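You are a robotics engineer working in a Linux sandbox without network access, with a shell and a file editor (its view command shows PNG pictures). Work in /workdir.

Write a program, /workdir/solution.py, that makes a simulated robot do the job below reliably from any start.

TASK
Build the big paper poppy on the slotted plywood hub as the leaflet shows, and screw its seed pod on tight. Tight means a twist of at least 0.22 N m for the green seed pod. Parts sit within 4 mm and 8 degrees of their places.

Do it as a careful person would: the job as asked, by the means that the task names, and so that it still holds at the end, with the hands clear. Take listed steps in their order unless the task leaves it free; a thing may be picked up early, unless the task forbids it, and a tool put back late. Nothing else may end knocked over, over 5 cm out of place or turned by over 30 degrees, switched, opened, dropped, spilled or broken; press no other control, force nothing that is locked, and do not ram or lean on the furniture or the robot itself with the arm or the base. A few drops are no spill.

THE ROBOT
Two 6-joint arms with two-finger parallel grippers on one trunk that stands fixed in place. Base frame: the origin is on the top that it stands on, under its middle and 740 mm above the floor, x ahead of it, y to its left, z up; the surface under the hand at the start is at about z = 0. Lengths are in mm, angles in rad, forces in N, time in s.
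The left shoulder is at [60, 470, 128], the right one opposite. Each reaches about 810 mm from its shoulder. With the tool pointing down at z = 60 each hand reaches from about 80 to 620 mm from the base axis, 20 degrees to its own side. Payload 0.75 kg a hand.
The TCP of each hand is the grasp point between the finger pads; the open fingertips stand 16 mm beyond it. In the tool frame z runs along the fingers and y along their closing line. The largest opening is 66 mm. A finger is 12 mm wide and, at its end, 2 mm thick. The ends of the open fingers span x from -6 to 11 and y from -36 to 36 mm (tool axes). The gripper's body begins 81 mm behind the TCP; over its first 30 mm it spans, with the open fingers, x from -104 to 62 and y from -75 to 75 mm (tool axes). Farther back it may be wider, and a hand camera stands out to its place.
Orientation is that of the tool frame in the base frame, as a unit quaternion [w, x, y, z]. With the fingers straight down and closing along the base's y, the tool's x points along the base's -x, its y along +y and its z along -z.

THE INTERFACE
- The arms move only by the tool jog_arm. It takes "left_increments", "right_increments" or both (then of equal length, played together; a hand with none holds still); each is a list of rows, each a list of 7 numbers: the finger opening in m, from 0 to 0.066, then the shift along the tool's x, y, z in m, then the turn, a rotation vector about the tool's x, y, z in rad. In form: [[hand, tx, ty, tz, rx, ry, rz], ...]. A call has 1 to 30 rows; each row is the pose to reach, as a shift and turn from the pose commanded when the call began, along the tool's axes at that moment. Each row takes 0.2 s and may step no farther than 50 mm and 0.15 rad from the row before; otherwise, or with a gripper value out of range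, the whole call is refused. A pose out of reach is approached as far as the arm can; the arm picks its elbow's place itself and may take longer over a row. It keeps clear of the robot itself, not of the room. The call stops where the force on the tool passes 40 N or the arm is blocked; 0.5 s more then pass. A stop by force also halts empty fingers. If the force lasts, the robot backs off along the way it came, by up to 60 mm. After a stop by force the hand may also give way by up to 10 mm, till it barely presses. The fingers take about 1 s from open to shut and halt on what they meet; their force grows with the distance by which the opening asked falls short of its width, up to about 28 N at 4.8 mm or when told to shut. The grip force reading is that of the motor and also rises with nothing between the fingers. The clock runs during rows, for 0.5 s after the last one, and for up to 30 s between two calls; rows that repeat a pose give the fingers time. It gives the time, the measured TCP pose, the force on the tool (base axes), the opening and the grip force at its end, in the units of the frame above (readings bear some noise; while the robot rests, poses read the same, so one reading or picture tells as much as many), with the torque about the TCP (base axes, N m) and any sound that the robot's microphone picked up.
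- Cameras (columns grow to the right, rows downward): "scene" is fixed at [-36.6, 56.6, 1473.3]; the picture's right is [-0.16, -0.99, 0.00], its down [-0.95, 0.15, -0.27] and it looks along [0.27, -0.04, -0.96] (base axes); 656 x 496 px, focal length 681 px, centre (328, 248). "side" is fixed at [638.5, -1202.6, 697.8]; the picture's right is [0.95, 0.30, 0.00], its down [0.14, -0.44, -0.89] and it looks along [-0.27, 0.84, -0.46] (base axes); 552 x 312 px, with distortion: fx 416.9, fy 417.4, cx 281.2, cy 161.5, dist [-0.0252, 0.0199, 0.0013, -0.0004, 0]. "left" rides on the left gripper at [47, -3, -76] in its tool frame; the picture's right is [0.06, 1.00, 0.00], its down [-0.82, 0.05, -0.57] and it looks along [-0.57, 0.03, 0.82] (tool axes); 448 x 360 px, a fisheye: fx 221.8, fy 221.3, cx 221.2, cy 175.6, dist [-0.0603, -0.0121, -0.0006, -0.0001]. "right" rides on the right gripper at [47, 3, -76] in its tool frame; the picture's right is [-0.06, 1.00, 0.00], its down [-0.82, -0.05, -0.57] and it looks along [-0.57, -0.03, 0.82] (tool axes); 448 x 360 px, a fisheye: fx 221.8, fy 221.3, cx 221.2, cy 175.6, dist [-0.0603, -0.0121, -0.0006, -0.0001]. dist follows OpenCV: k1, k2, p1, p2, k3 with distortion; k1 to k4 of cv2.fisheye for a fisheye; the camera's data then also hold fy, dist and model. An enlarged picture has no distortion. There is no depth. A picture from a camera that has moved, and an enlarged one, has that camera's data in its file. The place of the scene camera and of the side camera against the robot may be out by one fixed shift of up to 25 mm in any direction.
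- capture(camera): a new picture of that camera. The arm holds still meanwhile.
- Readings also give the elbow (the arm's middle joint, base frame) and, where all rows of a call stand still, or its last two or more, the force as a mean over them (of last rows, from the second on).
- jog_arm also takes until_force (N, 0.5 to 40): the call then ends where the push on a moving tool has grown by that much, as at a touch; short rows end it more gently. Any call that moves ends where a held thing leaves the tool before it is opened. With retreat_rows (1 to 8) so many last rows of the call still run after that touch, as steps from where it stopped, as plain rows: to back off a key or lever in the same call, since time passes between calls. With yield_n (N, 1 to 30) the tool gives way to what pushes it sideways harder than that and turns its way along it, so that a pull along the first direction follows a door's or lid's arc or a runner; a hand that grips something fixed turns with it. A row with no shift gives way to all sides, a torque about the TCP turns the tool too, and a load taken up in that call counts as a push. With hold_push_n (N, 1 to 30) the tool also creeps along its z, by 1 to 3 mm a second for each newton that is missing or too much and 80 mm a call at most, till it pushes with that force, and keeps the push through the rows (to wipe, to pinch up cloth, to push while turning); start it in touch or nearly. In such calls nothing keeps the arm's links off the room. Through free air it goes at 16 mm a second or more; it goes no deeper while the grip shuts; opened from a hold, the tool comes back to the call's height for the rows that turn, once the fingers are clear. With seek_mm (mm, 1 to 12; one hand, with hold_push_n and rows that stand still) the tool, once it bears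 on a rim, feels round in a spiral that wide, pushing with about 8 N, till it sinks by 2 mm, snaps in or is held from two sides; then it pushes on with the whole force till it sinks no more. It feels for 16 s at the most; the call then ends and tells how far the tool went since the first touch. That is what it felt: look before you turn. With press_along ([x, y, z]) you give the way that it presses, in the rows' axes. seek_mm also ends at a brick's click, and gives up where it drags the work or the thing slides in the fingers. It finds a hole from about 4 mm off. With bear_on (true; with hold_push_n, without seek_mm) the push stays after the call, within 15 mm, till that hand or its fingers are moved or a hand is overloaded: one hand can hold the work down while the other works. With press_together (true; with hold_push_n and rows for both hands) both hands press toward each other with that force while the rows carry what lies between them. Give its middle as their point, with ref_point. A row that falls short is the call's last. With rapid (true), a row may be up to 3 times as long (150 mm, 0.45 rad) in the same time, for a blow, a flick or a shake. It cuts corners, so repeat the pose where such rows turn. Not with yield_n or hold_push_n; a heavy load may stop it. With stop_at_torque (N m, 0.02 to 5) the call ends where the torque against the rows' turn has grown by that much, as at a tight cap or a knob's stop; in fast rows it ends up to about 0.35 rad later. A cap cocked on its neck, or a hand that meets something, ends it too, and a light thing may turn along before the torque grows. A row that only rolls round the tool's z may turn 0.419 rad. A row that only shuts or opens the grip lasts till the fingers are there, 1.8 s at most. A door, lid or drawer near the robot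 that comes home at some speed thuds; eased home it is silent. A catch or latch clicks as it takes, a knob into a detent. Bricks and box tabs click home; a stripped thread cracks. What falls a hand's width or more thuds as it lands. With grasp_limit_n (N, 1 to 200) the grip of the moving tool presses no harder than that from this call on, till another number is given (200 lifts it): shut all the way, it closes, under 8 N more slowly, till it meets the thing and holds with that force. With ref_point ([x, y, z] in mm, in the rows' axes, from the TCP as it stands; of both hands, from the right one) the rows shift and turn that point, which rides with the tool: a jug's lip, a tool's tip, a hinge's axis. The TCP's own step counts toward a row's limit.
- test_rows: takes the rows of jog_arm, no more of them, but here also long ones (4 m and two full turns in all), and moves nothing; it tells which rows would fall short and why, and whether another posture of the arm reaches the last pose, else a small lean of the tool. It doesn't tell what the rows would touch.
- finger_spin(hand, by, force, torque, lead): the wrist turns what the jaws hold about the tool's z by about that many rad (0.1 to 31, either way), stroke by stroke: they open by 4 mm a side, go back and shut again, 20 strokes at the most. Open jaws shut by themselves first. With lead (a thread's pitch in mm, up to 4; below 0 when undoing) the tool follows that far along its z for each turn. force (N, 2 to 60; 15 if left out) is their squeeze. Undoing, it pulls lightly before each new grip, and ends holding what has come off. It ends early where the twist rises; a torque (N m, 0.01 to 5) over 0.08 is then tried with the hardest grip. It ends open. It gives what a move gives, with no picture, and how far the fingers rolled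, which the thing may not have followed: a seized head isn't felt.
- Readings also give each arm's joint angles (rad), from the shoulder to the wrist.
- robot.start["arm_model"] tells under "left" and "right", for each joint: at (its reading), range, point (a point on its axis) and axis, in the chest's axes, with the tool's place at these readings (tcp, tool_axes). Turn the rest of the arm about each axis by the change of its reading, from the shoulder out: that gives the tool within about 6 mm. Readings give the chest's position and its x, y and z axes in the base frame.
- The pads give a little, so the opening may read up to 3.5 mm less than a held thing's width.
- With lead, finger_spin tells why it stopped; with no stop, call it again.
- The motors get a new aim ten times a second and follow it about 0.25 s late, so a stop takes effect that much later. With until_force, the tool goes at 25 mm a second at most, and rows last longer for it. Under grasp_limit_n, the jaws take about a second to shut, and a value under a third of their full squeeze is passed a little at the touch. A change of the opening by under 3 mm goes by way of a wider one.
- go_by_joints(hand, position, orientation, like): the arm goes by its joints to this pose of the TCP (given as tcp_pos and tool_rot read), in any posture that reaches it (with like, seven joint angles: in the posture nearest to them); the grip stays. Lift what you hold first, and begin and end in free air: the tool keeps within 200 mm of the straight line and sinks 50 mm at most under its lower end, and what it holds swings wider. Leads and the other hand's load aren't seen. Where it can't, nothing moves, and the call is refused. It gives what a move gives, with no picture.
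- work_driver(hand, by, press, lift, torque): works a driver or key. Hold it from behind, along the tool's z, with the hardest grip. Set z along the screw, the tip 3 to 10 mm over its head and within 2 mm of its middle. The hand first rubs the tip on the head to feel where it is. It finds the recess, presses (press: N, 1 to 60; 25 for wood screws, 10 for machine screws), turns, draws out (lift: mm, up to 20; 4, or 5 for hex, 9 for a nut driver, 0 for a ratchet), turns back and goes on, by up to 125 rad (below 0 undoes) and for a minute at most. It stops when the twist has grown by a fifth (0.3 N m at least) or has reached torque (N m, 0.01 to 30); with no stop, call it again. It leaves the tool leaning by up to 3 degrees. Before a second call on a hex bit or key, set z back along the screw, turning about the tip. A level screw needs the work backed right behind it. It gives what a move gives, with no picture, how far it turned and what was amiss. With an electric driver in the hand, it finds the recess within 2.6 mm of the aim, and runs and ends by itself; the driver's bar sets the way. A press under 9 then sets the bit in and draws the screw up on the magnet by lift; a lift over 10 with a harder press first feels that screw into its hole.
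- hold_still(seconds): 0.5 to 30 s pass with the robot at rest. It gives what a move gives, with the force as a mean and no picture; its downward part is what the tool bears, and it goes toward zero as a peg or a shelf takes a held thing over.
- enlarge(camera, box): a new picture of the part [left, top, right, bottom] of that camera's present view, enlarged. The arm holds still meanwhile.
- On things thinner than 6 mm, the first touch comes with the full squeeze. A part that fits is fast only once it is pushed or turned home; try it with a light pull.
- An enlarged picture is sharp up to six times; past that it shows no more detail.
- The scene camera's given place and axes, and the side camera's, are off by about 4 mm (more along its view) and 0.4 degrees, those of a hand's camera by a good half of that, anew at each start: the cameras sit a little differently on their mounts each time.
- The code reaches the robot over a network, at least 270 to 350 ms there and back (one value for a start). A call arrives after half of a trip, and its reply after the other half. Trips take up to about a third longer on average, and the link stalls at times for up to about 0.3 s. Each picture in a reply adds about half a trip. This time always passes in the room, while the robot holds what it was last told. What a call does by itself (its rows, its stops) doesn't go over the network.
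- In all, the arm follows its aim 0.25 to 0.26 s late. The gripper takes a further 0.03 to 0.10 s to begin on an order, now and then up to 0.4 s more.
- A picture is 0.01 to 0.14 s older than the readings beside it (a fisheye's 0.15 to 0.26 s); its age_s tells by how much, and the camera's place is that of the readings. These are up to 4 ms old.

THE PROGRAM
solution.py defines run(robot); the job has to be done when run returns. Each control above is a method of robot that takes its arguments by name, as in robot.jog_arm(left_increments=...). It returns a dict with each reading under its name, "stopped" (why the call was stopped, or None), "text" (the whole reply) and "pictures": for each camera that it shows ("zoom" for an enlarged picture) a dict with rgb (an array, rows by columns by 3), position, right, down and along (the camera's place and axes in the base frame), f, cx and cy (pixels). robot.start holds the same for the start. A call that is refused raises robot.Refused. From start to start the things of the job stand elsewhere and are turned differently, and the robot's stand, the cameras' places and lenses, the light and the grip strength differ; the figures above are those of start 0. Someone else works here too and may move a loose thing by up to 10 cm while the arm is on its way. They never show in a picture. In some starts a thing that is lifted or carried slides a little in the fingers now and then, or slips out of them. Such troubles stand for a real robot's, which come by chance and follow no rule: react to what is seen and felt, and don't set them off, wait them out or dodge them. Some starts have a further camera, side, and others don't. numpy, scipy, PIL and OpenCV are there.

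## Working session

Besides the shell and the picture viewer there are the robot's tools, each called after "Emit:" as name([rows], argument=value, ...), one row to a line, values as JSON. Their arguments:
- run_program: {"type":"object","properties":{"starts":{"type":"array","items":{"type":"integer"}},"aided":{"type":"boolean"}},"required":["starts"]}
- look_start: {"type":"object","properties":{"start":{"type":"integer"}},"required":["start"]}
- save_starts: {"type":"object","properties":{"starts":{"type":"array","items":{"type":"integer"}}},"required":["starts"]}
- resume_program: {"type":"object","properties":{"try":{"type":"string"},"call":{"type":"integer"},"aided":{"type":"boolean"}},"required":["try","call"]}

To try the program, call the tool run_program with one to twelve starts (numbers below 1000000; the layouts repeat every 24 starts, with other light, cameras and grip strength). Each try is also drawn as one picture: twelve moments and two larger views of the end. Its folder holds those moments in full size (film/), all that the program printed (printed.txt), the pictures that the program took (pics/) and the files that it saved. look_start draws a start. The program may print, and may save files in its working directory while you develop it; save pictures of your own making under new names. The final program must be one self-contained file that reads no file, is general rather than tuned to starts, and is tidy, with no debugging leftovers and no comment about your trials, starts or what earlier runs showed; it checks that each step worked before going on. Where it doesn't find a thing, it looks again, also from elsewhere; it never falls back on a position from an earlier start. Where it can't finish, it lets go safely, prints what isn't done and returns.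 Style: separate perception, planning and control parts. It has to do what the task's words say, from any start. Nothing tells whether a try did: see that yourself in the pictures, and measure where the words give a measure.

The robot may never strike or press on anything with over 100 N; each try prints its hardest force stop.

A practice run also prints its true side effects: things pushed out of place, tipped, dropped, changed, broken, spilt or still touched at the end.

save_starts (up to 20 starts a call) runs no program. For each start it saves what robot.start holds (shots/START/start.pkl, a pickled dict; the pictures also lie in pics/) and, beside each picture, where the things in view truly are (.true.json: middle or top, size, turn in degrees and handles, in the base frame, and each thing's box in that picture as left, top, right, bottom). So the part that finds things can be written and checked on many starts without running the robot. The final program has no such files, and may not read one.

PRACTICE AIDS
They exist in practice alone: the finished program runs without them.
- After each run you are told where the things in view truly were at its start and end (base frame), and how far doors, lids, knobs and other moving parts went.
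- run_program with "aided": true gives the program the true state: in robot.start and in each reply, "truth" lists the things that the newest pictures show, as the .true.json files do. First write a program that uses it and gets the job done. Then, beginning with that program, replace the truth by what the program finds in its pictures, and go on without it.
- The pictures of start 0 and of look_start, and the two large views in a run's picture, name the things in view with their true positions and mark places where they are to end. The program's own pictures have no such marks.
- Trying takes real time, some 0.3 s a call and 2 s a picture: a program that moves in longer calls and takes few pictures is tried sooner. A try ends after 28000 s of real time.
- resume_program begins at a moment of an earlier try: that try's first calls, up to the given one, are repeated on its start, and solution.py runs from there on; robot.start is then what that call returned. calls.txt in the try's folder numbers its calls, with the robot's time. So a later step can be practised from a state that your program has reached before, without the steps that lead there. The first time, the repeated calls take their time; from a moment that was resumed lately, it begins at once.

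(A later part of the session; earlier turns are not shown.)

```bash
cd /workdir/dev; cat src/10_base.py; cat hooks.py dbg.py build.sh
```

```text
"""Build the paper poppy: four large petals, four small petals, the stamen ring, the seed pod.

The file has five parts: geometry, perception, planning, control and the job itself.
Lengths are in mm and angles in rad; a pose is a 4 x 4 matrix in the robot's base frame.
"""
import copy
import itertools
from collections import Counter, namedtuple
from dataclasses import dataclass
from functools import lru_cache

import cv2
import numpy as np
from scipy.interpolate import CubicSpline
from scipy.optimize import least_squares
from scipy.spatial import cKDTree
from scipy.spatial.transform import Rotation

# ======================================================================================
# Geometry: poses, the parts' shapes and the arms' kinematics
# ======================================================================================

DEG = np.pi / 180
UP = np.array([0.0, 0.0, 1.0])
SIDES = ("left", "right")


def rot_x(angle):
    c, s = np.cos(angle), np.sin(angle)
    return np.array([[1, 0, 0], [0, c, -s], [0, s, c]])


def rot_y(angle):
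    c, s = np.cos(angle), np.sin(angle)
    return np.array([[c, 0, s], [0, 1, 0], [-s, 0, c]])


def rot_z(angle):
    c, s = np.cos(angle), np.sin(angle)
    return np.array([[c, -s, 0], [s, c, 0], [0, 0, 1]])


def turn_matrix(vector):
    return cv2.Rodrigues(np.asarray(vector, float))[0]


def turn_vector(matrix):
    return Rotation.from_matrix(matrix[:3, :3]).as_rotvec()


def frame(rotation=None, position=(0, 0, 0)):
    pose = np.eye(4)
    if rotation is not None:
        pose[:3, :3] = rotation
    pose[:3, 3] = position
    return pose


def shift(x=0.0, y=0.0, z=0.0):
    return frame(None, (x, y, z))


def inverse(pose):
    return frame(pose[:3, :3].T, -pose[:3, :3].T @ pose[:3, 3])


def carry(pose, points):
    """Points given in a pose's own axes, expressed in the axes that the pose is given in."""
    return np.asarray(points, float) @ pose[:3, :3].T + pose[:3, 3]


def nudge(step):
    """The pose for six small numbers: a rotation vector, then a shift."""
    return frame(turn_matrix(step[:3]), step[3:])


def difference(pose, other):
    """The nudge, in the axes of pose, that leads from pose to other."""
    between = inverse(pose) @ other
    return np.r_[turn_vector(between), between[:3, 3]]


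def distance(pose, other):
    return float(np.linalg.norm(pose[:3, 3] - other[:3, 3]))


def heading(pose):
    return float(np.arctan2(pose[1, 0], pose[0, 0]))


def tilt(pose):
    return float(np.arccos(np.clip(pose[2, 2], -1, 1)))


def wrap(angle, period=2 * np.pi):
    return (angle + period / 2) % period - period / 2


def unit(vectors):
    return vectors / np.maximum(np.linalg.norm(vectors, axis=-1, keepdims=True), 1e-9)


def circle(radius, height, count=24):
    angles = np.arange(count) * 2 * np.pi / count
    return np.c_[radius * np.cos(angles), radius * np.sin(angles), np.full(count, float(height))]


def drum(radius, low, high, count=24):
    return np.r_[circle(radius, low, count), circle(radius, high, count)]


def rectangle(half_x, half_y, height=0.0):
    return np.array([(half_x, half_y, height), (-half_x, half_y, height),
                     (-half_x, -half_y, height), (half_x, -half_y, height)])


def block(low, high, pitch=1e9):
    """A grid of points that fills a box, its corners included."""
    axes = [np.linspace(a, b, int((b - a) / pitch) + 2) if b > a else [a] for a, b in zip(low, high)]
    return np.stack(np.meshgrid(*axes, indexing="ij"), -1).reshape(-1, 3).astype(float)


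DOWN = rot_y(np.pi)  # the tool's axes with the fingers straight down

# The hub's frame lies in the middle of its underside, with x toward an outer slot.
HUB_RADIUS, HUB_TOP = 68.0, 20.0
BOSS_RADIUS, BOSS_TOP = 12.0, 38.0
STUD_RADIUS, STUD_TOP = 4.0, 60.0
SLOT_HALF, SLOT_FLOOR = np.array([6.3, 8.3]), 4.0
SLOTS = [frame(rot_z(k * np.pi / 4)) @ shift(x=28.0 if k % 2 else 52.0, z=SLOT_FLOOR) for k in range(8)]
SLOTS_FOR = {"large": (0, 2, 4, 6), "small": (1, 3, 5, 7)}

# A petal's frame lies in the middle of its peg's foot, with x toward the blade.
PEG_HALF, PEG_HEIGHT, PEG_BEVEL = np.array([6.0, 8.0]), 33.0, 0.7
PEG_CORNERS = block((*-PEG_HALF, 0), (*PEG_HALF, PEG_HEIGHT))

# The ring's and the pod's frames lie in the middle of their undersides.
RING_RADIUS, RING_PLATE = 29.0, 3.0
RING_CORE, RING_TOP, RING_HOLE = 17.3, 12.0, 4.6
POD_RADIUS, POD_TOP = 17.0, 30.0
POD_PROFILE = ((14.9, 0.0), (14.9, 10.8), (16.4, 13.0), (17.0, 19.0), (16.7, 25.0), (14.0, 28.2))

# A petal board's frame lies in the middle of its underside; it has a socket at each corner.
BOARD_HALVES, BOARD_TOP = ((111.0, 98.0), (94.0, 89.0)), 12.0
SOCKET_INSET, SOCKET_HALF, SOCKET_TOP, SOCKET_PITCH = 25.0, 14.0, 27.0, 5 * DEG

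# The leaflet's frame lies in the middle of its lower edge, with x toward its back.
LEAFLET_HALF, LEAFLET_HEIGHT, LEAFLET_LEAN = 210.0, 265.0, 27 * DEG
POLE_RADIUS, POLE_FOOT, ARM_FOOT = 22.0, 50.0, 112.0


class Blade:
    """A petal's paper blade, given by its side edge (root to corner) and half of its far rim."""

    def __init__(self, side, rim, rest_pitch):
        side, rim, mirror = np.array(side), np.array(rim), np.array([1, -1, 1])
        self.side = CubicSpline(np.linspace(0, 1, len(side)), side)
        across = np.r_[side[-1:], rim, rim[-2::-1] * mirror, side[-1:] * mirror]
        self.rim = CubicSpline(np.linspace(0, 1, len(across)), across)
        self.root, self.tip, self.rest_pitch = side[0] * (1, 0, 1), rim[-1], rest_pitch
        self.border = self.contour(0.0)
        self.coloured = self.contour(0.27)
        self.middle = self.coloured.mean(0)

    def contour(self, start):
        """The closed edge of the blade from a share of its length outward."""
        side = self.side(np.linspace(start, 1, 12))
        return np.r_[side, self.rim(np.linspace(0, 1, 12))[1:-1], side[::-1] * (1, -1, 1)]

    def spine(self, along):
        return self.root + np.multiply.outer(along, self.tip - self.root)

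    def surface(self):
        rows = []
        for along in np.linspace(0.04, 1, 14):
            edge, middle = self.side(along), self.spine(along)
            across = np.linspace(-1, 1, int(edge[1] / 4) + 2)
            rows.append(middle + np.c_[across ** 2, across, across ** 2] * (edge - middle))
        return np.concatenate(rows)

    def lying(self, yaw):
        """The pose of a petal that lies on the table with its peg at the origin."""
        return frame(rot_z(yaw) @ rot_y(self.rest_pitch), (0, 0, PEG_HALF[0] * np.sin(self.rest_pitch)))


BLADES = {
    "large": Blade([(6.0, 8.1, 19.0), (16.3, 16.9, 23.9), (25.2, 28.1, 27.7), (33.5, 39.5, 31.1),
                    (41.5, 50.6, 34.8), (49.7, 60.8, 38.7), (58.9, 68.9, 43.2), (68.7, 71.0, 48.7),
                    (77.8, 70.9, 55.6)],
                   [(95.1, 51.1, 50.7), (107.1, 27.5, 45.7), (110.7, 0.0, 45.1)], 22 * DEG),
    "small": Blade([(6.0, 8.3, 19.3), (13.8, 13.7, 27.7), (21.5, 21.8, 35.1), (28.6, 30.2, 41.9),
                    (35.1, 38.6, 49.3), (42.0, 45.9, 57.0), (48.9, 50.8, 65.9), (56.2, 51.7, 76.2),
                    (63.8, 52.0, 86.6)],
                   [(78.2, 36.8, 82.1), (86.2, 18.9, 78.6), (88.6, 0.0, 77.0)], 41 * DEG),
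}


@dataclass(eq=False)
class Part:
    """A thing of the job: a "large" or "small" petal, the "ring", the "pod" or the "hub"."""
    kind: str
    pose: np.ndarray


@dataclass(eq=False)
class Board:
    pose: np.ndarray
    half: tuple

    def sockets(self):
        return carry(self.pose, rectangle(*np.subtract(self.half, SOCKET_INSET), BOARD_TOP))


# The assembly: the kind and pose of what belongs in each place on the hub, in the leaflet's order.
PLACES = {**{slot: (kind, SLOTS[slot]) for kind, slots in SLOTS_FOR.items() for slot in slots},
          "ring": ("ring", shift(z=BOSS_TOP)), "pod": ("pod", shift(z=BOSS_TOP + RING_TOP))}

FINGER_TIP, PAD_X, WIDE_OPEN = 16.0, 3.0, 66.0
HAND_BOXES = np.array([((-24, -76, -100), (24, 76, -70)),      # the rail
                       ((20, -12, -96), (63, 12, -72)),        # the fisheye camera
                       ((-45, -30, -230), (30, 30, -100)),     # the wrist
                       ((-114, -28, -142), (-45, 28, -94))],   # the camera behind the hand
                      float)


def finger_hull(opening, sign):
    """The corners of one finger, in the tool's axes."""
    sections = ((FINGER_TIP, -2.0, 8.4, 0.0, 2.0), (-42.0, -24.0, 24.0, 5.0, 29.0), (-72.0, -24.0, 24.0, 5.0, 29.0))
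    return np.array([(x, sign * (opening / 2 + y), z) for z, x0, x1, y0, y1 in sections
                     for x in (x0, x1) for y in (y0, y1)])


class Kinematics:
    """One arm: waist, shoulder, elbow and a three-axis wrist. Angles are signed as on the right arm."""

    def __init__(self, model, chest):
        points = np.array(model["point"])
        self.shoulder = points[1] + chest
        self.upper = np.linalg.norm(points[3] - points[1])
        self.fore = np.linalg.norm(points[5] - points[3])
        self.hand = np.linalg.norm(np.array(model["tcp"]) - points[5])
        self.crank = np.arccos((points[3, 2] - points[1, 2]) / self.upper) - model["at"][1]
        self.low, self.high = np.delete(np.array(model["range"]), 2, 0).T

    def joints_at(self, angles):
        """The places of the shoulder, the elbow and the wrist."""
        outward = np.array([np.cos(angles[0]), np.sin(angles[0]), 0])
        first, second = angles[1] + self.crank, angles[1] + angles[2]
        elbow = self.shoulder + self.upper * (np.sin(first) * outward + np.cos(first) * UP)
        return self.shoulder, elbow, elbow + self.fore * (np.sin(second) * outward + np.cos(second) * UP)

    def forward(self, angles):
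        axes = (rot_z(angles[0]) @ rot_y(angles[1] + angles[2]) @ rot_z(angles[3])
                @ rot_y(angles[4]) @ rot_z(angles[5]))
        return frame(axes, self.joints_at(angles)[2] + self.hand * axes[:, 2])

    def backward(self, pose):
        """The elbow-up angles for a pose; the arm is stretched out toward one that is too far."""
        wrist = pose[:3, 3] - self.hand * pose[:3, 2] - self.shoulder
        waist, out = np.arctan2(wrist[1], wrist[0]), np.hypot(wrist[0], wrist[1])
        cosine = (wrist @ wrist - self.upper ** 2 - self.fore ** 2) / (2 * self.upper * self.fore)
        bend = np.arccos(np.clip(cosine, -1, 1))
        first = np.arctan2(out, wrist[2]) - np.arctan2(self.fore * np.sin(bend), self.upper + self.fore * cosine)
        rest = (rot_z(waist) @ rot_y(first + bend)).T @ pose[:3, :3]
        return np.array([waist, first - self.crank, bend + self.crank, np.arctan2(rest[1, 2], rest[0, 2]),
                         np.arccos(np.clip(rest[2, 2], -1, 1)), np.arctan2(rest[2, 1], -rest[2, 0])])

    def slack(self, angles):
        """How far the angles are from a joint's limit, a stretched elbow or a stretched wrist."""
        return min((angles - self.low).min(), (self.high - angles).min(),
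                   angles[2] - self.crank - 0.15, angles[4] - 0.4)



# ---------------------------------------------------------------- dev-only tracing
import traceback
_B=[None];_K=[0];_VIEWS=[]
def clock():
    return max(a.reply.get('clock',0) for a in _B[0].arms.values()) if _B[0] else 0
def fmt(x):
    if isinstance(x,Fit): return 'sh%.2f/%d'%(x.share,x.count)
    if isinstance(x,np.ndarray): return P(x) if x.shape==(4,4) else D(x) if x.shape==(6,) else str(x.round(1))
    if isinstance(x,(float,np.floating)): return '%.2f'%x
    return str(x)
_LOG=[]
def log(*a):
    with open('log.txt','a') as f: f.write('%4d '%clock()+' '.join(map(fmt,a))+'\n')
note=log
_TRUTH=[[]]
class Spy:
    def __init__(s,r,start=None): s._r=r;s.start=start or r.start;s.Refused=r.Refused;s.n=0
    def __getattr__(s,n):
        f=getattr(s._r,n)
        def g(**k):
            r=f(**k);s.n+=1
            if r.get('truth'): _TRUTH[0]=truth_things(r)
            extra=[l for l in r.get('text','').split('\n') if l and not l.startswith(('left_','right_','chest','clock'))]
            if n in('jog_arm','go_by_joints') and (r.get('stopped') or extra): log('   robot:',str(r.get('stopped'))[:80],' / '.join(extra)[:260])
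            return r
        return g
def nearest_truth(kind,pose):
    c=[truth_pose(t) for t in _TRUTH[0] if kind in t['name'] and 'board' not in t['name']]
    if not c: return ''
    b=min(c,key=lambda q:distance(q,pose));return 'T'+P(b)
_refine=refine
def refine(view,outline,pose,doubt,reach):
    f=_refine(view,outline,pose,doubt,reach);_K[0]+=1;who=sys._getframe(1).f_code.co_name;who2=sys._getframe(2).f_code.co_name
    name='f%03d_%s'%(_K[0],who2 if who.startswith(('fit_petal',)) else who)
    draw(view,name,[(outline,pose,(0,255,255)),(outline,f.pose,(255,0,255))]);log('   ',name,f,P(f.pose),'d',difference(pose,f.pose));return f
import sys
def wrap_method(cls,name,after=None,before=None):
    f=getattr(cls,name)
    def g(self,*a,**k):
        if before: before(self,*a,**k)
        r=f(self,*a,**k)
        if after: after(self,r,*a,**k)
        return r
    setattr(cls,name,g)
def mv(m): return 'None' if m is None else '%s %s %s->%s %s cost %.1f lean %.0f'%(m.side,m.part.kind,P(m.part.pose),m.place,P(m.goal),m.cost,np.degrees(np.arccos(-m.grasp.tool[2,2])))
wrap_method(Planner,'next_move',lambda s,r:log('PLAN',mv(r)))
wrap_method(Planner,'onward',lambda s,r,m,g:log('  onward',None if r is None else (r.place,r.goal[:2,3].round()),'grip',difference(inverse(m.grasp.tool),g)))
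wrap_method(Builder,'inspect',lambda s,r,m:log('  inspected',P(m.part.pose),nearest_truth(m.part.kind,m.part.pose)))
wrap_method(Builder,'measure_both',lambda s,r,a:log('  offset',r,'kin',s.offset(a)))
wrap_method(Builder,'let_go',lambda s,r,a:0,lambda s,a:log('  let go',s.offset(a) if s.move.place is not None else '',a.force))
wrap_method(Arm,'grip',lambda s,r,o:log('  gap',s.gap,s.reply[s.side+'_gripper_force']) if o==0 else 0)
wrap_method(Rig,'calibrate',lambda s,r,h:log('CAL',r[0],r[1],*[(s.joint_errors[x]/DEG).round(1).tolist() for x in SIDES],nearest_truth('hub',r[0])))
def _held(s,tag): 
    b=_B[0];log('  '+tag,b.offset(s) if b.grip is not None and b.move.place is not None else P(s.pose),s.force)
for _n in('sink','seek','bear_down'): wrap_method(Arm,_n,lambda s,r,*a,_n=_n,**k:_held(s,_n))
_ci=Arm.close_in
def close_in(self,goal,point,within,tries=5):
    ms=[];send=self.send
    def spy(c): send(c);ms.append((carry(self.pose,point)-carry(goal,point)).round(1).tolist())
    self.send=spy
    try: _ci(self,goal,point,within,tries)
    finally: del self.send
    log('  close_in',*ms)
Arm.close_in=close_in
_S=[0]
def _rev(s,r,view):
    _S[0]+=1;c=Chart(view,World.LOW,World.HIGH);parts=[s.hub]*(s.hub is not None)+s.loose
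    items=[(s.figure(p),p.pose) for p in parts]+[(board_figure(b.half),b.pose) for b in s.boards]+([([Patch(leaflet_face(),'card',True)],s.leaflet)] if s.leaflet is not None else [])
    Image.fromarray(chart_image(c.material,c,items)).save('s%02d.png'%_S[0]);log('SURVEY',_S[0],'missing',s.missing(),'hub',s.hub.pose if s.hub else None)
wrap_method(World,'review',_rev)
def snapshot(b):
    robot=b.robot;holders=[b,b.eyes,*b.arms.values()]
    for h in holders: h.robot=None
    rep={s:a.reply for s,a in b.arms.items()}
    for a in b.arms.values(): a.reply={k:v for k,v in a.reply.items() if k!='pictures'}
    def plainify(o):
        if isinstance(o,(Builder,Rig,World,Planner,Eyes,Arm,Kinematics,Part,Board)): return None
    import io
    class Pk(pickle.Pickler):
        def persistent_id(s,o): return o.__name__ if isinstance(o,type) and globals().get(o.__name__) is o and o.__name__ not in('Counter','Rotation') else None
    try:
        with open('state%04d.pkl'%(robot.n+_N0[0]),'wb') as f: Pk(f).dump((b,robot.start))
    except Exception as e: log('snapshot failed',e)
    for h in holders: h.robot=robot
    log('STEP call',robot.n+_N0[0],'fitted',sorted(map(str,b.world.fitted)))
def restore(path):
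    class Up(pickle.Unpickler):
        def persistent_load(s,n): return globals()[n]
    return Up(open(path,'rb')).load()
_N0=[0]
wrap_method(Builder,'step',None,snapshot)
_print=print
def print(*a): _print('%d'%clock(),*a);log('PRINT',*a)
RESUME=None
def run(robot):
    try:
        if RESUME:
            b,start=restore(RESUME);spy=Spy(robot,start);_N0[0]=int(RESUME[-8:-4]);_B[0]=b
            for h in [b,b.eyes,*b.arms.values()]: h.robot=spy
            b.work()
        else:
            b=Builder(Spy(robot));_B[0]=b;b.build()
        print('end fitted',len(b.world.fitted),'tight',b.tight)
    except Exception:
        print(traceback.format_exc()[-1200:])

# ---------------------------------------------------------------- dev-only hooks
import pickle, time, os
from PIL import Image
np.set_printoptions(precision=2, suppress=True, linewidth=200)
_N = [0]
def draw(view, name, items=()):
    k = 2 if view.size[0] < 500 else 1
    im = np.clip(view.rgb, 0, 255).astype('u1').copy()
    edge = cv2.morphologyEx(view.covered, cv2.MORPH_GRADIENT, np.ones((2, 2))) > 0
    im[edge] = (0, 120, 255)
    im = cv2.resize(im, None, fx=k, fy=k, interpolation=cv2.INTER_CUBIC)
    for outline, pose, col in items:
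        m = outline(carry(inverse(pose), view.pose[:3, 3])); u = view.project(carry(pose, m.points))
        for p in ((u[view.shows(u)] + .5) * k - .5): cv2.circle(im, (int(p[0] * 8), int(p[1] * 8)), 10, col, -1, cv2.LINE_AA, 3)
    Image.fromarray(im).save(f'{name}.jpg', quality=88)
def P(pose):
    return '[%.1f %.1f %.1f | yaw %.1f tilt %.1f]' % (*pose[:3, 3], heading(pose) / DEG, tilt(pose) / DEG)
def D(d): return '(%.1f %.1f %.1f deg, %.2f %.2f %.2f mm)' % (*(d[:3] / DEG), *d[3:])
def truth_things(reply):
    t = reply.get('truth'); return (t['things'] if isinstance(t, dict) else t) if t else []
def truth_pose(t):
    n = t['name']; c = np.array(t['centre']); yaw = t['yaw'] * DEG
    if 'petal' in n and 'board' not in n:
        off = (52.5, 0, 28.5) if 'large' in n else (42.5, 0, 44.5)
        return frame(rot_z(yaw) @ rot_y(t['tilt'] * DEG), c) @ shift(*(-np.array(off)))
    return frame(rot_z(yaw), c - (0, 0, t['size'][2] / 2))
CH_COL=np.array([(90,90,120),(60,150,140),(240,230,200),(200,0,40),(255,60,0),(255,150,0),(0,0,0),(120,255,0),(130,90,30)],'u1')
def chart_image(material,chart,items):
    im=CH_COL[material].copy()
    for fig,pose in items:
        for p in chart.polygons(fig,pose): cv2.polylines(im,[p],True,(255,0,255),1,shift=3)
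    return np.ascontiguousarray(im.transpose(1,0,2)[::-1,::-1])
#!/bin/bash
# build.sh [extra files...]  -> ../solution.py
cd /workdir/dev; cat src/*.py "$@" > ../solution.py; python3 -m py_compile ../solution.py && wc -l ../solution.py; date
```

```bash
cd /workdir/dev; cat src/50_job.py
```

```text
# ======================================================================================
# The job
# ======================================================================================

NAMES = {"large": "large petal", "small": "small petal", "ring": "stamen ring", "pod": "seed pod", "hub": "hub"}
# Heights above its seat at which a part meets the rim, has surely gone in and is home; the force that sends it home.
FITS = {"large": (16.0, 12.5, 2.0, 10), "small": (16.0, 12.5, 2.0, 10), "ring": (22.0, 18.5, 2.0, 4), "pod": (10.0, 9.0, 9.0, 4)}


class Builder:
    """Looks, plans one move, makes it and checks it, until the poppy is built."""

    CALIBRATION_VIEWS = ((0.0, 0.5, 120), (1.3, 0.3, 150), (-1.3, 0.15, 110), (2.5, 0.2, 110))  # roll, lean, reach
    LOOKOUTS = ((130, 150), (330, 150), (230, 420), (480, 380), (250, 580), (30, 250))
    TIGHT = 0.22

    def __init__(self, robot):
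        self.robot, self.rig, self.world = robot, Rig(robot.start), World()
        self.planner, self.eyes = Planner(self.rig, self.world), Eyes(robot, self.rig)
        self.arms = {side: Arm(robot, self.rig, side) for side in SIDES}
        self.calibrated, self.tight = False, False
        self.move, self.grip = None, None  # the move under way, and its part's pose in the tool's axes while held

    # ---- getting about

    def travel(self, arm, angles):
        """Take a free route to a posture, with the other arm out of the way."""
        for other in self.arms.values():
            if other is not arm and angles is not PARKED[arm.side]:
                self.park(other)
        load = self.move.part if self.grip is not None and self.move.side == arm.side else None
        opening = arm.gap if load else max(arm.gap, arm.opening)
        arm.follow(self.planner.route(arm.side, arm.angles, angles, min(arm.gap, opening), opening, load, self.grip))

    def hover(self, arm, tool, height=HOVER):
        self.travel(arm, self.rig.angles_for(arm.side, shift(z=height) @ tool))

    def park(self, arm):
        if abs(arm.angles[0] - PARKED[arm.side][0]) > 0.1:
            self.travel(arm, PARKED[arm.side])
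            arm.resync()

    def go_and_look(self, arm, point, reach, roll=0.0, lean=0.0):
        angles = self.planner.viewpoint(arm.side, point, reach, roll, lean)
        if angles is None:
            raise Setback("there is no clear view")
        arm.opening = WIDE_OPEN
        self.travel(arm, angles)

    # ---- looking

    def scene_view(self):
        view = self.eyes.whole("scene")
        for arm in self.arms.values():
            for hull in arm_hulls(arm.kin, arm.angles):
                view.cover(hull)
        view.cover(drum(POLE_FOOT, 0, 20))
        return view

    def survey(self):
        """Bring the world up to date from the scene camera, and hunt with the hands' cameras for what it misses."""
        for arm in self.arms.values():
            self.park(arm)
        view = self.scene_view()
        if not self.calibrated:
            self.world.map_fixtures(view)
        self.world.review(view)
        for (x, y), (side, sign) in itertools.product(self.LOOKOUTS, zip(SIDES, (1, -1))):
            if not self.world.missing() or (self.world.hub and not self.calibrated):
                return
            self.go_and_look(self.arms[side], np.array([x, sign * y, 0.0]), 260)
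            self.world.review(self.eyes.from_hand(self.arms[side]))
        if self.world.hub is None:
            raise Setback("the hub is nowhere to be seen")

    def calibrate(self):
        """Look at the hub from several sides with each hand, and find the rig's errors from that."""
        world, seen_in_scene = self.world, self.world.hub.pose
        self.rig.sightings = []
        for arm in self.arms.values():
            for roll, lean, reach in self.CALIBRATION_VIEWS:
                top = carry(world.hub.pose, (0, 0, HUB_TOP))
                self.go_and_look(arm, top, reach, roll, lean)
                view = self.eyes.from_hand(arm, top, 110)
                fit = sight_flower(view, world, 60, (0.1, 0.1, 0.1, 10, 10, 15))
                if fit:
                    self.rig.add_sighting(arm.side, view, fit)
            if sum(sighting[0] == arm.side for sighting in self.rig.sightings) < 3:
                raise Setback("the hub isn't where it was")
            world.hub.pose, misfit = self.rig.calibrate(world.hub.pose)
            if misfit > 8:
                raise Setback("the views of the hub disagree")
        self.rig.scene_shift += world.hub.pose[:3, 3] - seen_in_scene[:3, 3]
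        for arm in self.arms.values():
            self.park(arm)
        world.map_fixtures(self.scene_view())
        world.loose, self.calibrated = [], True

    def find_flower(self, arm, roll=0.0):
        hub = self.world.hub
        top = carry(hub.pose, (0, 0, HUB_TOP))
        self.go_and_look(arm, top, 150, roll)
        self.measure_flower(self.eyes.from_hand(arm, top, 130), 40)

    def measure_flower(self, view, reach):
        """Update the hub's pose from a view; it is looked for farther afield if it isn't within reach."""
        doubt = (0.004, 0.004, 0.05, 4, 4, 2)
        fit = sight_flower(view, self.world, reach, doubt) or sight_flower(view, self.world, 50, doubt)
        if fit is None:
            raise Setback("the hub isn't where it was")
        self.world.hub.pose = frame(rot_z(heading(fit.pose)), fit.pose[:3, 3])

    def inspect(self, move):
        """Take a close look at the part that a move is about."""
        arm, part = self.arms[move.side], move.part
        roll = self.rig.angles_for(arm.side, part.pose @ move.grasp.tool)[5]
        if part.kind == "hub":
            return self.find_flower(arm, roll)
        middle = carry(part.pose, CLOUDS[part.kind].mean(0) * (0.8, 1, 1))
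        self.go_and_look(arm, middle, 135, roll)
        fit = (sight_loose(self.eyes.from_hand(arm, middle, 110 if part.kind in BLADES else 70), self.world, part)
               or sight_loose(self.eyes.from_hand(arm), self.world, part))
        if fit is None:
            self.world.forget(part)
            raise Setback(f"a {NAMES[part.kind]} isn't where it was")
        part.pose = fit.pose

    def measure_grip(self, arm, roughly):
        kind = self.move.part.kind
        point, radius = ((35, 0, 30), 75) if kind in BLADES and roughly else ((4, 0, 14), 42)
        grip = sight_held(self.eyes.from_hand(arm, carry(arm.pose @ self.grip, point), radius), kind, self.grip, roughly)
        if grip is None and not roughly:
            return self.measure_grip(arm, True)
        if grip is None:
            raise Setback(f"the {NAMES[kind]} doesn't sit in the fingers as it should")
        self.grip = grip

    # ---- picking up and putting down

    def pick_up(self, arm, part, grasp):
        arm.opening = WIDE_OPEN if part.kind in BLADES else grasp.opening
        self.hover(arm, part.pose @ grasp.tool)
        if part.kind == "hub":
            self.measure_flower(self.eyes.from_hand(arm, part.pose[:3, 3], 100), 6)
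        else:
            petal = part.kind in BLADES
            view = self.eyes.from_hand(arm, carry(part.pose, (25, 0, 25) if petal else (0, 0, 8)), 70 if petal else 48)
            fit = refine(view, OUTLINES[part.kind], part.pose, (0.04, 0.04, 0.03, 2, 2, 2) if petal else (LEVEL,) * 3 + (2, 2, 1.5), 3)
            if fit.share < 0.5:
                raise Setback(f"the {NAMES[part.kind]} has moved")
            part.pose = fit.pose
        tool = part.pose @ grasp.tool
        above = carry(part.pose, CLOUDS["pod"] if part.kind == "pod" else CLOUDS["ring"])[:, 2].max() - carry(tool, (PAD_X, 0, FINGER_TIP))[2]
        above = above + 5 if part.kind in ("ring", "pod") else 18
        arm.opening = grasp.opening
        arm.glide(shift(z=above + 12) @ tool)
        arm.close_in(shift(z=above) @ tool, (PAD_X, 0, 12), 1.1)
        arm.sink(arm.pose[2, 3] - tool[2, 3], 5)
        arm.grip(0)
        if abs(arm.gap - grasp.width) > 4:
            raise Setback(f"the fingers missed the {NAMES[part.kind]}")
        self.grip = inverse(arm.pose) @ part.pose
        self.grip[1, 3] -= carry(self.grip, carry(grasp.tool, (PAD_X, 0, 12)))[1]
        arm.rise(HOVER, 8)
        if part.kind != "hub":
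            self.measure_grip(arm, True)

    def let_go(self, arm):
        arm.grip(self.move.grasp.opening)
        self.move.part.pose, self.grip = arm.pose @ self.grip, None
        arm.rise(HOVER + 5, 8)

    def put_down(self, arm, goal):
        self.hover(arm, goal @ inverse(self.grip))
        if self.move.part.kind != "hub":
            self.measure_grip(arm, True)
        tool = goal @ inverse(self.grip)
        arm.glide(shift(z=20) @ tool)
        arm.close_in(shift(z=9) @ tool, (0, 0, 0), 3.0, 2)
        arm.sink(arm.pose[2, 3] - tool[2, 3] + 1.5)
        self.let_go(arm)
        self.move.part.pose = goal

    # ---- fitting

    def seat_pose(self):
        """The held part's pose when it is home; ring and pod keep the turn that was planned."""
        kind, pose = PLACES[self.move.place]
        seat = self.world.hub.pose @ pose
        return seat if kind in BLADES else frame(self.move.goal[:3, :3], seat[:3, 3])

    def offset(self, arm):
        """Where the held part is, seen from its seat."""
        return (inverse(self.seat_pose()) @ arm.pose @ self.grip)[:3, 3]

    def measure_both(self, arm):
        """Measure the held part and the hub in one picture; gives the part's offset from its seat."""
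        kind = self.move.part.kind
        view = self.eyes.from_hand(arm, carry(self.world.hub.pose, (0, 0, HUB_TOP)) / 2 + (arm.pose @ self.grip)[:3, 3] / 2, 72)
        cover_part(view, kind, view.tool @ self.grip)
        self.measure_flower(view, 3)
        return (inverse(self.seat_pose()) @ view.tool @ self.grip)[:3, 3]

    def line_up(self, arm, height):
        """Bring the held part to a height straight above its seat."""
        for _ in range(3):
            arm.close_in(shift(z=height) @ self.seat_pose() @ inverse(self.grip), self.grip[:3, 3], 0.6)
            if np.linalg.norm(self.measure_both(arm)[:2]) < 0.75:
                break

    def fit_in(self, arm):
        """Lower the held part into its slot or onto the stud, and press it home."""
        kind = self.move.part.kind
        rim, inside, home, force = FITS[kind]
        for _ in range(4):
            self.hover(arm, self.seat_pose() @ inverse(self.grip), rim + 22)
            self.measure_grip(arm, True)
            self.measure_grip(arm, False)
            self.measure_both(arm)
            arm.glide(shift(z=rim + 14) @ self.seat_pose() @ inverse(self.grip))
            self.line_up(arm, rim + 4)
            arm.sink(self.offset(arm)[2] - rim + 8)
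            if self.offset(arm)[2] > inside:
                arm.seek(4, 8)
            if self.offset(arm)[2] <= inside:
                break
            arm.rise(18, 6)
        else:
            raise Setback(f"the {NAMES[kind]} won't go in")
        if kind != "pod":
            arm.glide(shift(z=-self.offset(arm)[2]) @ arm.pose, 3, learn=False)
            for _ in range(4):
                before = self.offset(arm)[2]
                arm.bear_down(force)
                if before - self.offset(arm)[2] < 0.5 and self.offset(arm)[2] < home:
                    break
        self.let_go(arm)

    def confirm(self, arm, part, place):
        """See that a part sits in its place, and only then count it as fitted."""
        world = self.world
        world.fitted.add(place)
        world.loose.remove(part)
        view = self.eyes.from_hand(arm, carry(world.hub.pose @ PLACES[place][1], (5 * (part.kind in BLADES), 0, 20)), 85)
        self.measure_flower(view, 6)
        seat = world.hub.pose @ PLACES[place][1]
        doubt = (0.03, 0.05, 0.02, 0.7, 0.7, 5) if part.kind in BLADES else (0.02, 0.02, LEVEL, 0.7, 0.7, 5)
        fit = refine(view, fitted_outline(place, world.fitted), seat @ shift(z=8 * (part.kind == "pod")), doubt, 3)
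        miss = difference(seat, fit.pose)
        note("confirm", place, miss, fit)
        if part.kind != "pod" and (fit.share < 0.5 or np.linalg.norm(miss[3:]) > 3 or np.linalg.norm(miss[:3]) > 6.5 * DEG):
            world.fitted.remove(place)
            world.loose.append(part)
            part.pose = fit.pose
            raise Setback(f"the {NAMES[part.kind]} doesn't sit right")

    # ---- screwing

    def pod_height(self, arm, height):
        """Measure the flower and how far the pod stands above its seat; gives the pod's pose."""
        seat = self.world.hub.pose @ PLACES["pod"][1]
        view = self.eyes.from_hand(arm, carry(seat, (0, 0, 15 + height)), 34)
        fit = refine(view, pod_outline, seat @ shift(z=height), (LEVEL, LEVEL, LEVEL, 3, 3, 3), 4)
        if fit.share < 0.55:
            raise Setback("the seed pod isn't on the stud")
        return fit.pose

    def screw(self):
        """Turn the pod down stroke by stroke, bearing on it so that the hub stays put, until it is tight."""
        world = self.world
        arm = min(self.arms.values(), key=lambda arm: np.linalg.norm(arm.kin.shoulder - world.hub.pose[:3, 3]))
        self.find_flower(arm)

        def over(pod, roll):
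            outward = pod[:3, 3] - arm.kin.shoulder
            return frame(rot_z(np.arctan2(outward[1], outward[0]) - roll) @ DOWN, pod[:3, 3] + (0, 0, 25))

        arm.opening = 48
        pod = world.hub.pose @ PLACES["pod"][1] @ shift(z=8)
        self.hover(arm, over(pod, -2.75))
        for stroke in range(16):
            pod = self.pod_height(arm, pod[2, 3] - world.hub.pose[2, 3] - PLACES["pod"][1][2, 3])
            world.hub.pose[:2, 3] = pod[:2, 3]
            height = pod[2, 3] - world.hub.pose[2, 3] - PLACES["pod"][1][2, 3]
            if stroke == 0:
                arm.glide(shift(z=24) @ over(pod, -2.75))
                arm.close_in(shift(z=14) @ over(pod, -2.75), (0, 0, 8), 1.0)
                arm.sink(14, 5)
            arm.close_in(over(pod, -2.75), (0, 0, 8), 0.8, 4)
            arm.grip(0)
            if abs(arm.gap - 32) > 4:
                raise Setback("the fingers missed the seed pod")
            arm.bear_down(5 if stroke < 2 else 12)
            start = arm.angles[5]
            stopped = arm.roll(5.5, 0.4 if height > 2.5 else 0.2, 1.1, stop_at_torque=0.25)
            note("stroke", stroke, height, arm.angles[5] - start, arm.moment[2], arm.force)
            arm.relax()
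            if stopped and arm.angles[5] < 2.2:
                arm.bear_down(20)
                start = arm.angles[5]
                stopped = arm.roll(0.7, 0.05, stop_at_torque=0.36)
                note("tighten", stopped, arm.angles[5] - start, arm.moment[2], arm.force)
                self.tight = stopped or abs(arm.moment[2]) > self.TIGHT + 0.15
                arm.relax()
            arm.grip(48)
            if self.tight:
                break
            arm.roll(-2.75 - arm.angles[5])
            arm.relax()
        pod = self.pod_height(arm, height)
        note("pod", pod[2, 3] - world.hub.pose[2, 3])
        arm.rise(HOVER + 10, 8)

    # ---- the whole

    def make_move(self):
        """Plan a move, look closely at its part, plan again, and carry the move out."""
        inspected = []
        while True:
            move = self.planner.next_move()
            if move is None:
                raise Setback("no arm can get on from here")
            if move.part in inspected:
                break
            self.inspect(move)
            inspected.append(move.part)
        self.move, arm = move, self.arms[move.side]
        self.pick_up(arm, move.part, move.grasp)
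        self.move = self.planner.onward(move, self.grip) or move
        if self.move.place is None:
            self.put_down(arm, self.move.goal)
        else:
            self.fit_in(arm)
            self.confirm(arm, move.part, self.move.place)
        self.move = None

    def recover(self):
        """After a setback: put down what is still held, and get the hand clear."""
        move = self.move
        if move is not None:
            arm = self.arms[move.side]
            self.planner.failures.update([move.part, move.place, (move.side, move.part, id(move.grasp))])
            if self.grip is not None and abs(arm.gap - move.grasp.width) < 6:
                arm.rise(20, 6)
                aside = move if move.part.kind == "hub" else self.planner.onward(move._replace(place=None, goal=move.part.pose), self.grip)
                self.move = aside or move._replace(goal=move.part.pose)
                self.put_down(arm, self.move.goal)
            elif self.grip is not None:
                self.world.forget(move.part)
        self.move, self.grip = None, None
        for arm in self.arms.values():
            if arm.pose[2, 3] < 110:
                arm.grip(max(arm.opening, min(arm.gap + 12, WIDE_OPEN)))
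                arm.rise(HOVER, 8)

    def step(self):
        self.survey()
        if not self.calibrated:
            self.calibrate()
        elif self.world.open_places():
            self.make_move()
        else:
            self.screw()

    def build(self):
        for arm in self.arms.values():
            arm.resync()
        self.world.map_fixtures(self.rig.view("scene", self.robot.start["pictures"]["scene"]))
        self.work()

    def work(self):
        setbacks = 0
        while not self.tight and setbacks < 8:
            try:
                self.step()
            except Setback as setback:
                print("Setback:", setback)
                setbacks += 1
                self.recover()
        for arm in self.arms.values():
            self.park(arm)


def run(robot):
    Builder(robot).build()
```

```bash
cd /workdir/dev; cat src/40_control.py
```

```text
# ======================================================================================
# Control: the arms and the cameras
# ======================================================================================

class Setback(Exception):
    """A step didn't work out; the job looks again and goes on from there."""


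class Arm:
    """Moves one tool along true poses, against the friction and sag of its soft joints.

    A joint stands still while its lag (reading less command) is within band of centre. To move it,
    the command has to lead by band; the arm learns both from each move.
    """

    BAND = np.array([5.0, 13.0, 5.5, 1.5, 2.5, 5.0]) / 1000
    STILL = np.array([0.8, 1.2, 1.2, 1.5, 1.5, 3.0]) / 1000
    STIFFNESS = np.array([255.0, 255.0, 255.0, 255.0, 255.0, 255.0]) * 1000
    ROW_SHIFT, ROW_TURN = 46.0, 0.14

    def __init__(self, robot, rig, side):
        self.robot, self.rig, self.side, self.kin = robot, rig, side, rig.arms[side]
        self.band, self.centre, self.sense = self.BAND.copy(), np.zeros(6), np.zeros(6)
        self.opening = WIDE_OPEN
        self.note(robot.start)
        self.command = self.angles.copy()

    def note(self, reply):
        self.reply = reply
        self.angles = read_angles(reply, self.side)
        self.force = np.array(reply[self.side + "_ft_force"], float)
        self.moment = np.array(reply[self.side + "_moment"], float)
        self.gap = float(reply[self.side + "_opening"])

    @property
    def pose(self):
        return self.rig.tool(self.side, self.angles)

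    def rows(self, commands):
        back = inverse(self.kin.forward(self.command))
        steps = [back @ self.kin.forward(command) for command in commands]
        return np.array([np.r_[self.opening / 1000, step[:3, 3] / 1000, turn_vector(step)] for step in steps])

    def subdivide(self, commands):
        """Put in further commands wherever two lie more than a row apart."""
        result, last = [], self.command
        for command in commands:
            count = 1
            while not self.fits_rows([last + (command - last) * k / count for k in range(count + 1)]):
                count += 1 + count // 8
            result += [last + (command - last) * k / count for k in range(1, count + 1)]
            last = command
        return result

    def fits_rows(self, commands):
        poses = [self.kin.forward(command) for command in commands]
        return all(distance(a, b) < self.ROW_SHIFT and np.trace(a[:3, :3].T @ b[:3, :3]) > 1 + 2 * np.cos(self.ROW_TURN)
                   for a, b in zip(poses, poses[1:]))

    def jog(self, rows, **options):
        self.note(self.robot.jog_arm(**{self.side + "_increments": np.asarray(rows).tolist()}, **options))
        return self.reply["stopped"]

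    def send(self, commands):
        """Play joint commands as rows, in as few calls as may be."""
        commands = self.subdivide(commands)
        while commands:
            rows = self.rows(commands[:30])
            fine = np.linalg.norm(np.diff(rows[:, 4:], axis=0), axis=1) < 0.149
            count = len(rows) if fine.all() else int(fine.argmin()) + 1
            stopped = self.jog(rows[:count])
            if stopped:
                self.relax()
                raise Setback(f"the {self.side} arm stopped: {stopped}")
            self.command, commands = commands[count - 1], commands[count:]

    def follow(self, targets, learn=True):
        """Lead the joints through the given readings."""
        before, earlier_sense = self.angles, self.sense
        place, commands = before.copy(), []
        for target in targets:
            moves = np.abs(target - place) > self.STILL
            sense = np.sign(target - place) * moves
            place = np.where(moves, target, place)
            commands.append(place - self.centre + sense * self.band)
        self.send(commands)
        if not learn:
            self.sense = np.zeros(6)
            return
        lag = self.angles - self.command
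        short = (targets[-1] - self.angles) * sense
        reverses = (sense * earlier_sense < 0) & (np.abs(targets[-1] - before) < 0.06)
        self.band = np.clip(self.band + 0.2 * short * reverses, 0.6 * self.BAND, 1.6 * self.BAND)
        trust = np.clip(np.abs(targets[-1] - before)[:3].max() / 0.1, 0.4, 1.0)
        found = np.where(sense != 0, lag + sense * self.band, np.clip(self.centre, lag - self.band, lag + self.band))
        self.centre = self.centre + trust * (found - self.centre)
        self.sense = np.where(sense != 0, sense, earlier_sense)

    def glide(self, goal, step=25.0, learn=True):
        """Move the tool along a straight line, step mm a row."""
        way = difference(self.pose, goal)
        count = int(max(np.linalg.norm(way[3:]) / step, np.linalg.norm(way[:3]) / 0.12)) + 1
        self.follow([self.rig.angles_for(self.side, self.pose @ nudge(way * k / count)) for k in range(1, count + 1)], learn)

    def rise(self, height, step=10.0):
        self.glide(shift(z=height) @ self.pose, step)

    def downward(self, tool):
        """How the readings change for each mm that the tool sinks."""
        return (self.rig.angles_for(self.side, shift(z=-10) @ tool) - self.rig.angles_for(self.side, tool)) / 10

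    def close_in(self, goal, point, within, tries=5):
        """Come down onto a pose until a point of the tool is within so many mm sideways of its aim.

        Each try takes the same run-up, so that friction does the same each time and can be allowed for,
        and leaves every joint ready to go on sinking.
        """
        target, down = self.rig.angles_for(self.side, goal), self.downward(goal)
        sense = np.where(down < 0, -1.0, 1.0)
        run_up = 9 * down + 0.005 * sense
        for _ in range(tries):
            aim = target - self.centre + sense * self.band
            start = aim - run_up - 2 * sense * self.band
            self.send([start] * 2 + [aim - run_up * share for share in (0.9, 0.55, 0.25, 0.0)])
            self.centre = self.centre + 0.8 * (self.angles - target)
            miss = carry(goal, point) - carry(self.pose, point)
            if np.linalg.norm(miss[:2]) < within and abs(miss[2]) < 1.5:
                break
        self.sense = sense

    def sink(self, depth, step=3.0):
        """Go on down from where close_in ended."""
        pose, here = self.pose, self.rig.angles_for(self.side, self.pose)
        count = int(depth / step) + 1
        self.send([self.command + self.rig.angles_for(self.side, shift(z=-depth * k / count) @ pose) - here for k in range(1, count + 1)])

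    def levers(self):
        """The torque on each joint, in N mm, for each newton that the tool presses down with."""
        outward = np.array([np.cos(self.angles[0]), np.sin(self.angles[0]), 0])
        shoulder, elbow, wrist = ((self.pose[:3, 3] - joint) @ outward for joint in self.kin.joints_at(self.angles))
        return np.array([0, shoulder, elbow, 0, wrist, 0])

    def bear_down(self, force):
        """Press straight down on what the tool rests on, with about that many newtons."""
        levers = self.levers()
        lead = self.band * np.sign(levers) * (np.abs(levers) > 20) + force * levers / self.STIFFNESS
        self.send([self.angles - self.centre + lead * share for share in (0.5, 0.8, 1.0)])

    def seek(self, width, force):
        """Let the tool feel for a hole below it."""
        self.jog([[self.opening / 1000] + [0.0] * 6] * 3, hold_push_n=force, seek_mm=width, press_along=(-self.pose[2, :3]).tolist())
        self.relax()

    def roll(self, angle, rate=0.4, sink=0.0, **options):
        """Turn about the tool's own z, rate rad a row; tells whether the turn was cut short."""
        count = int(abs(angle) / rate) + 1
        stopped = self.jog([[self.opening / 1000, 0, 0, sink * k / count / 1000, 0, 0, angle * k / count] for k in range(1, count + 1)], **options)
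        self.command = self.command + self.downward(self.pose) * sink + (0, 0, 0, 0, 0, angle)
        return bool(stopped)

    def grip(self, opening):
        """Open or shut the fingers, with the arm bearing on nothing."""
        rows = 1 if opening == 0 else 2 + int(abs(opening - self.gap) / 14)
        self.opening = float(opening)
        self.send([self.angles - self.centre] * rows)

    def relax(self):
        """Take the present posture as the command, after the robot has moved or stopped by itself."""
        self.command, self.sense = self.angles - self.centre, np.zeros(6)
        self.resync()

    def resync(self):
        """Tell the robot the command outright, so that both agree on it."""
        pose = self.kin.forward(self.command)
        x, y, z, w = Rotation.from_matrix(pose[:3, :3]).as_quat().tolist()
        self.note(self.robot.go_by_joints(hand=self.side, position=pose[:3, 3].tolist(), orientation=[w, x, y, z],
                                          like=list(self.reply[self.side + "_joint angles"])))


class Eyes:
    """Takes pictures and turns them into views."""

    def __init__(self, robot, rig):
        self.robot, self.rig = robot, rig

    def whole(self, camera):
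        return self.rig.view(camera, self.robot.capture(camera=camera)["pictures"][camera])

    def close_up(self, camera, point, radius, tool=None):
        """An enlarged view of the ball of that radius round a point."""
        lens = self.rig.view(camera, self.robot.start["pictures"][camera])
        if tool is not None:
            lens.pose = tool @ self.rig.mount(camera)
        middle, half = lens.project(point), min(radius * lens.scale(point), lens.size.min() / 2 - 1)
        middle = np.clip(middle, half, lens.size - half)
        reply = self.robot.enlarge(camera=camera, box=np.r_[middle - half, middle + half].round(1).tolist())
        return self.rig.view(camera, reply["pictures"]["zoom"])

    def from_hand(self, arm, point=None, radius=None):
        """A view from an arm's camera, enlarged round a point if one is given, with the fingers marked off."""
        view = self.whole(arm.side) if point is None else self.close_up(arm.side, point, radius, arm.pose)
        view.tool = self.rig.tool(arm.side, view.angles)
        for sign in (1, -1):
            view.cover(carry(view.tool, finger_hull(arm.gap, sign)[:8]), margin=1.2)
        return view
```

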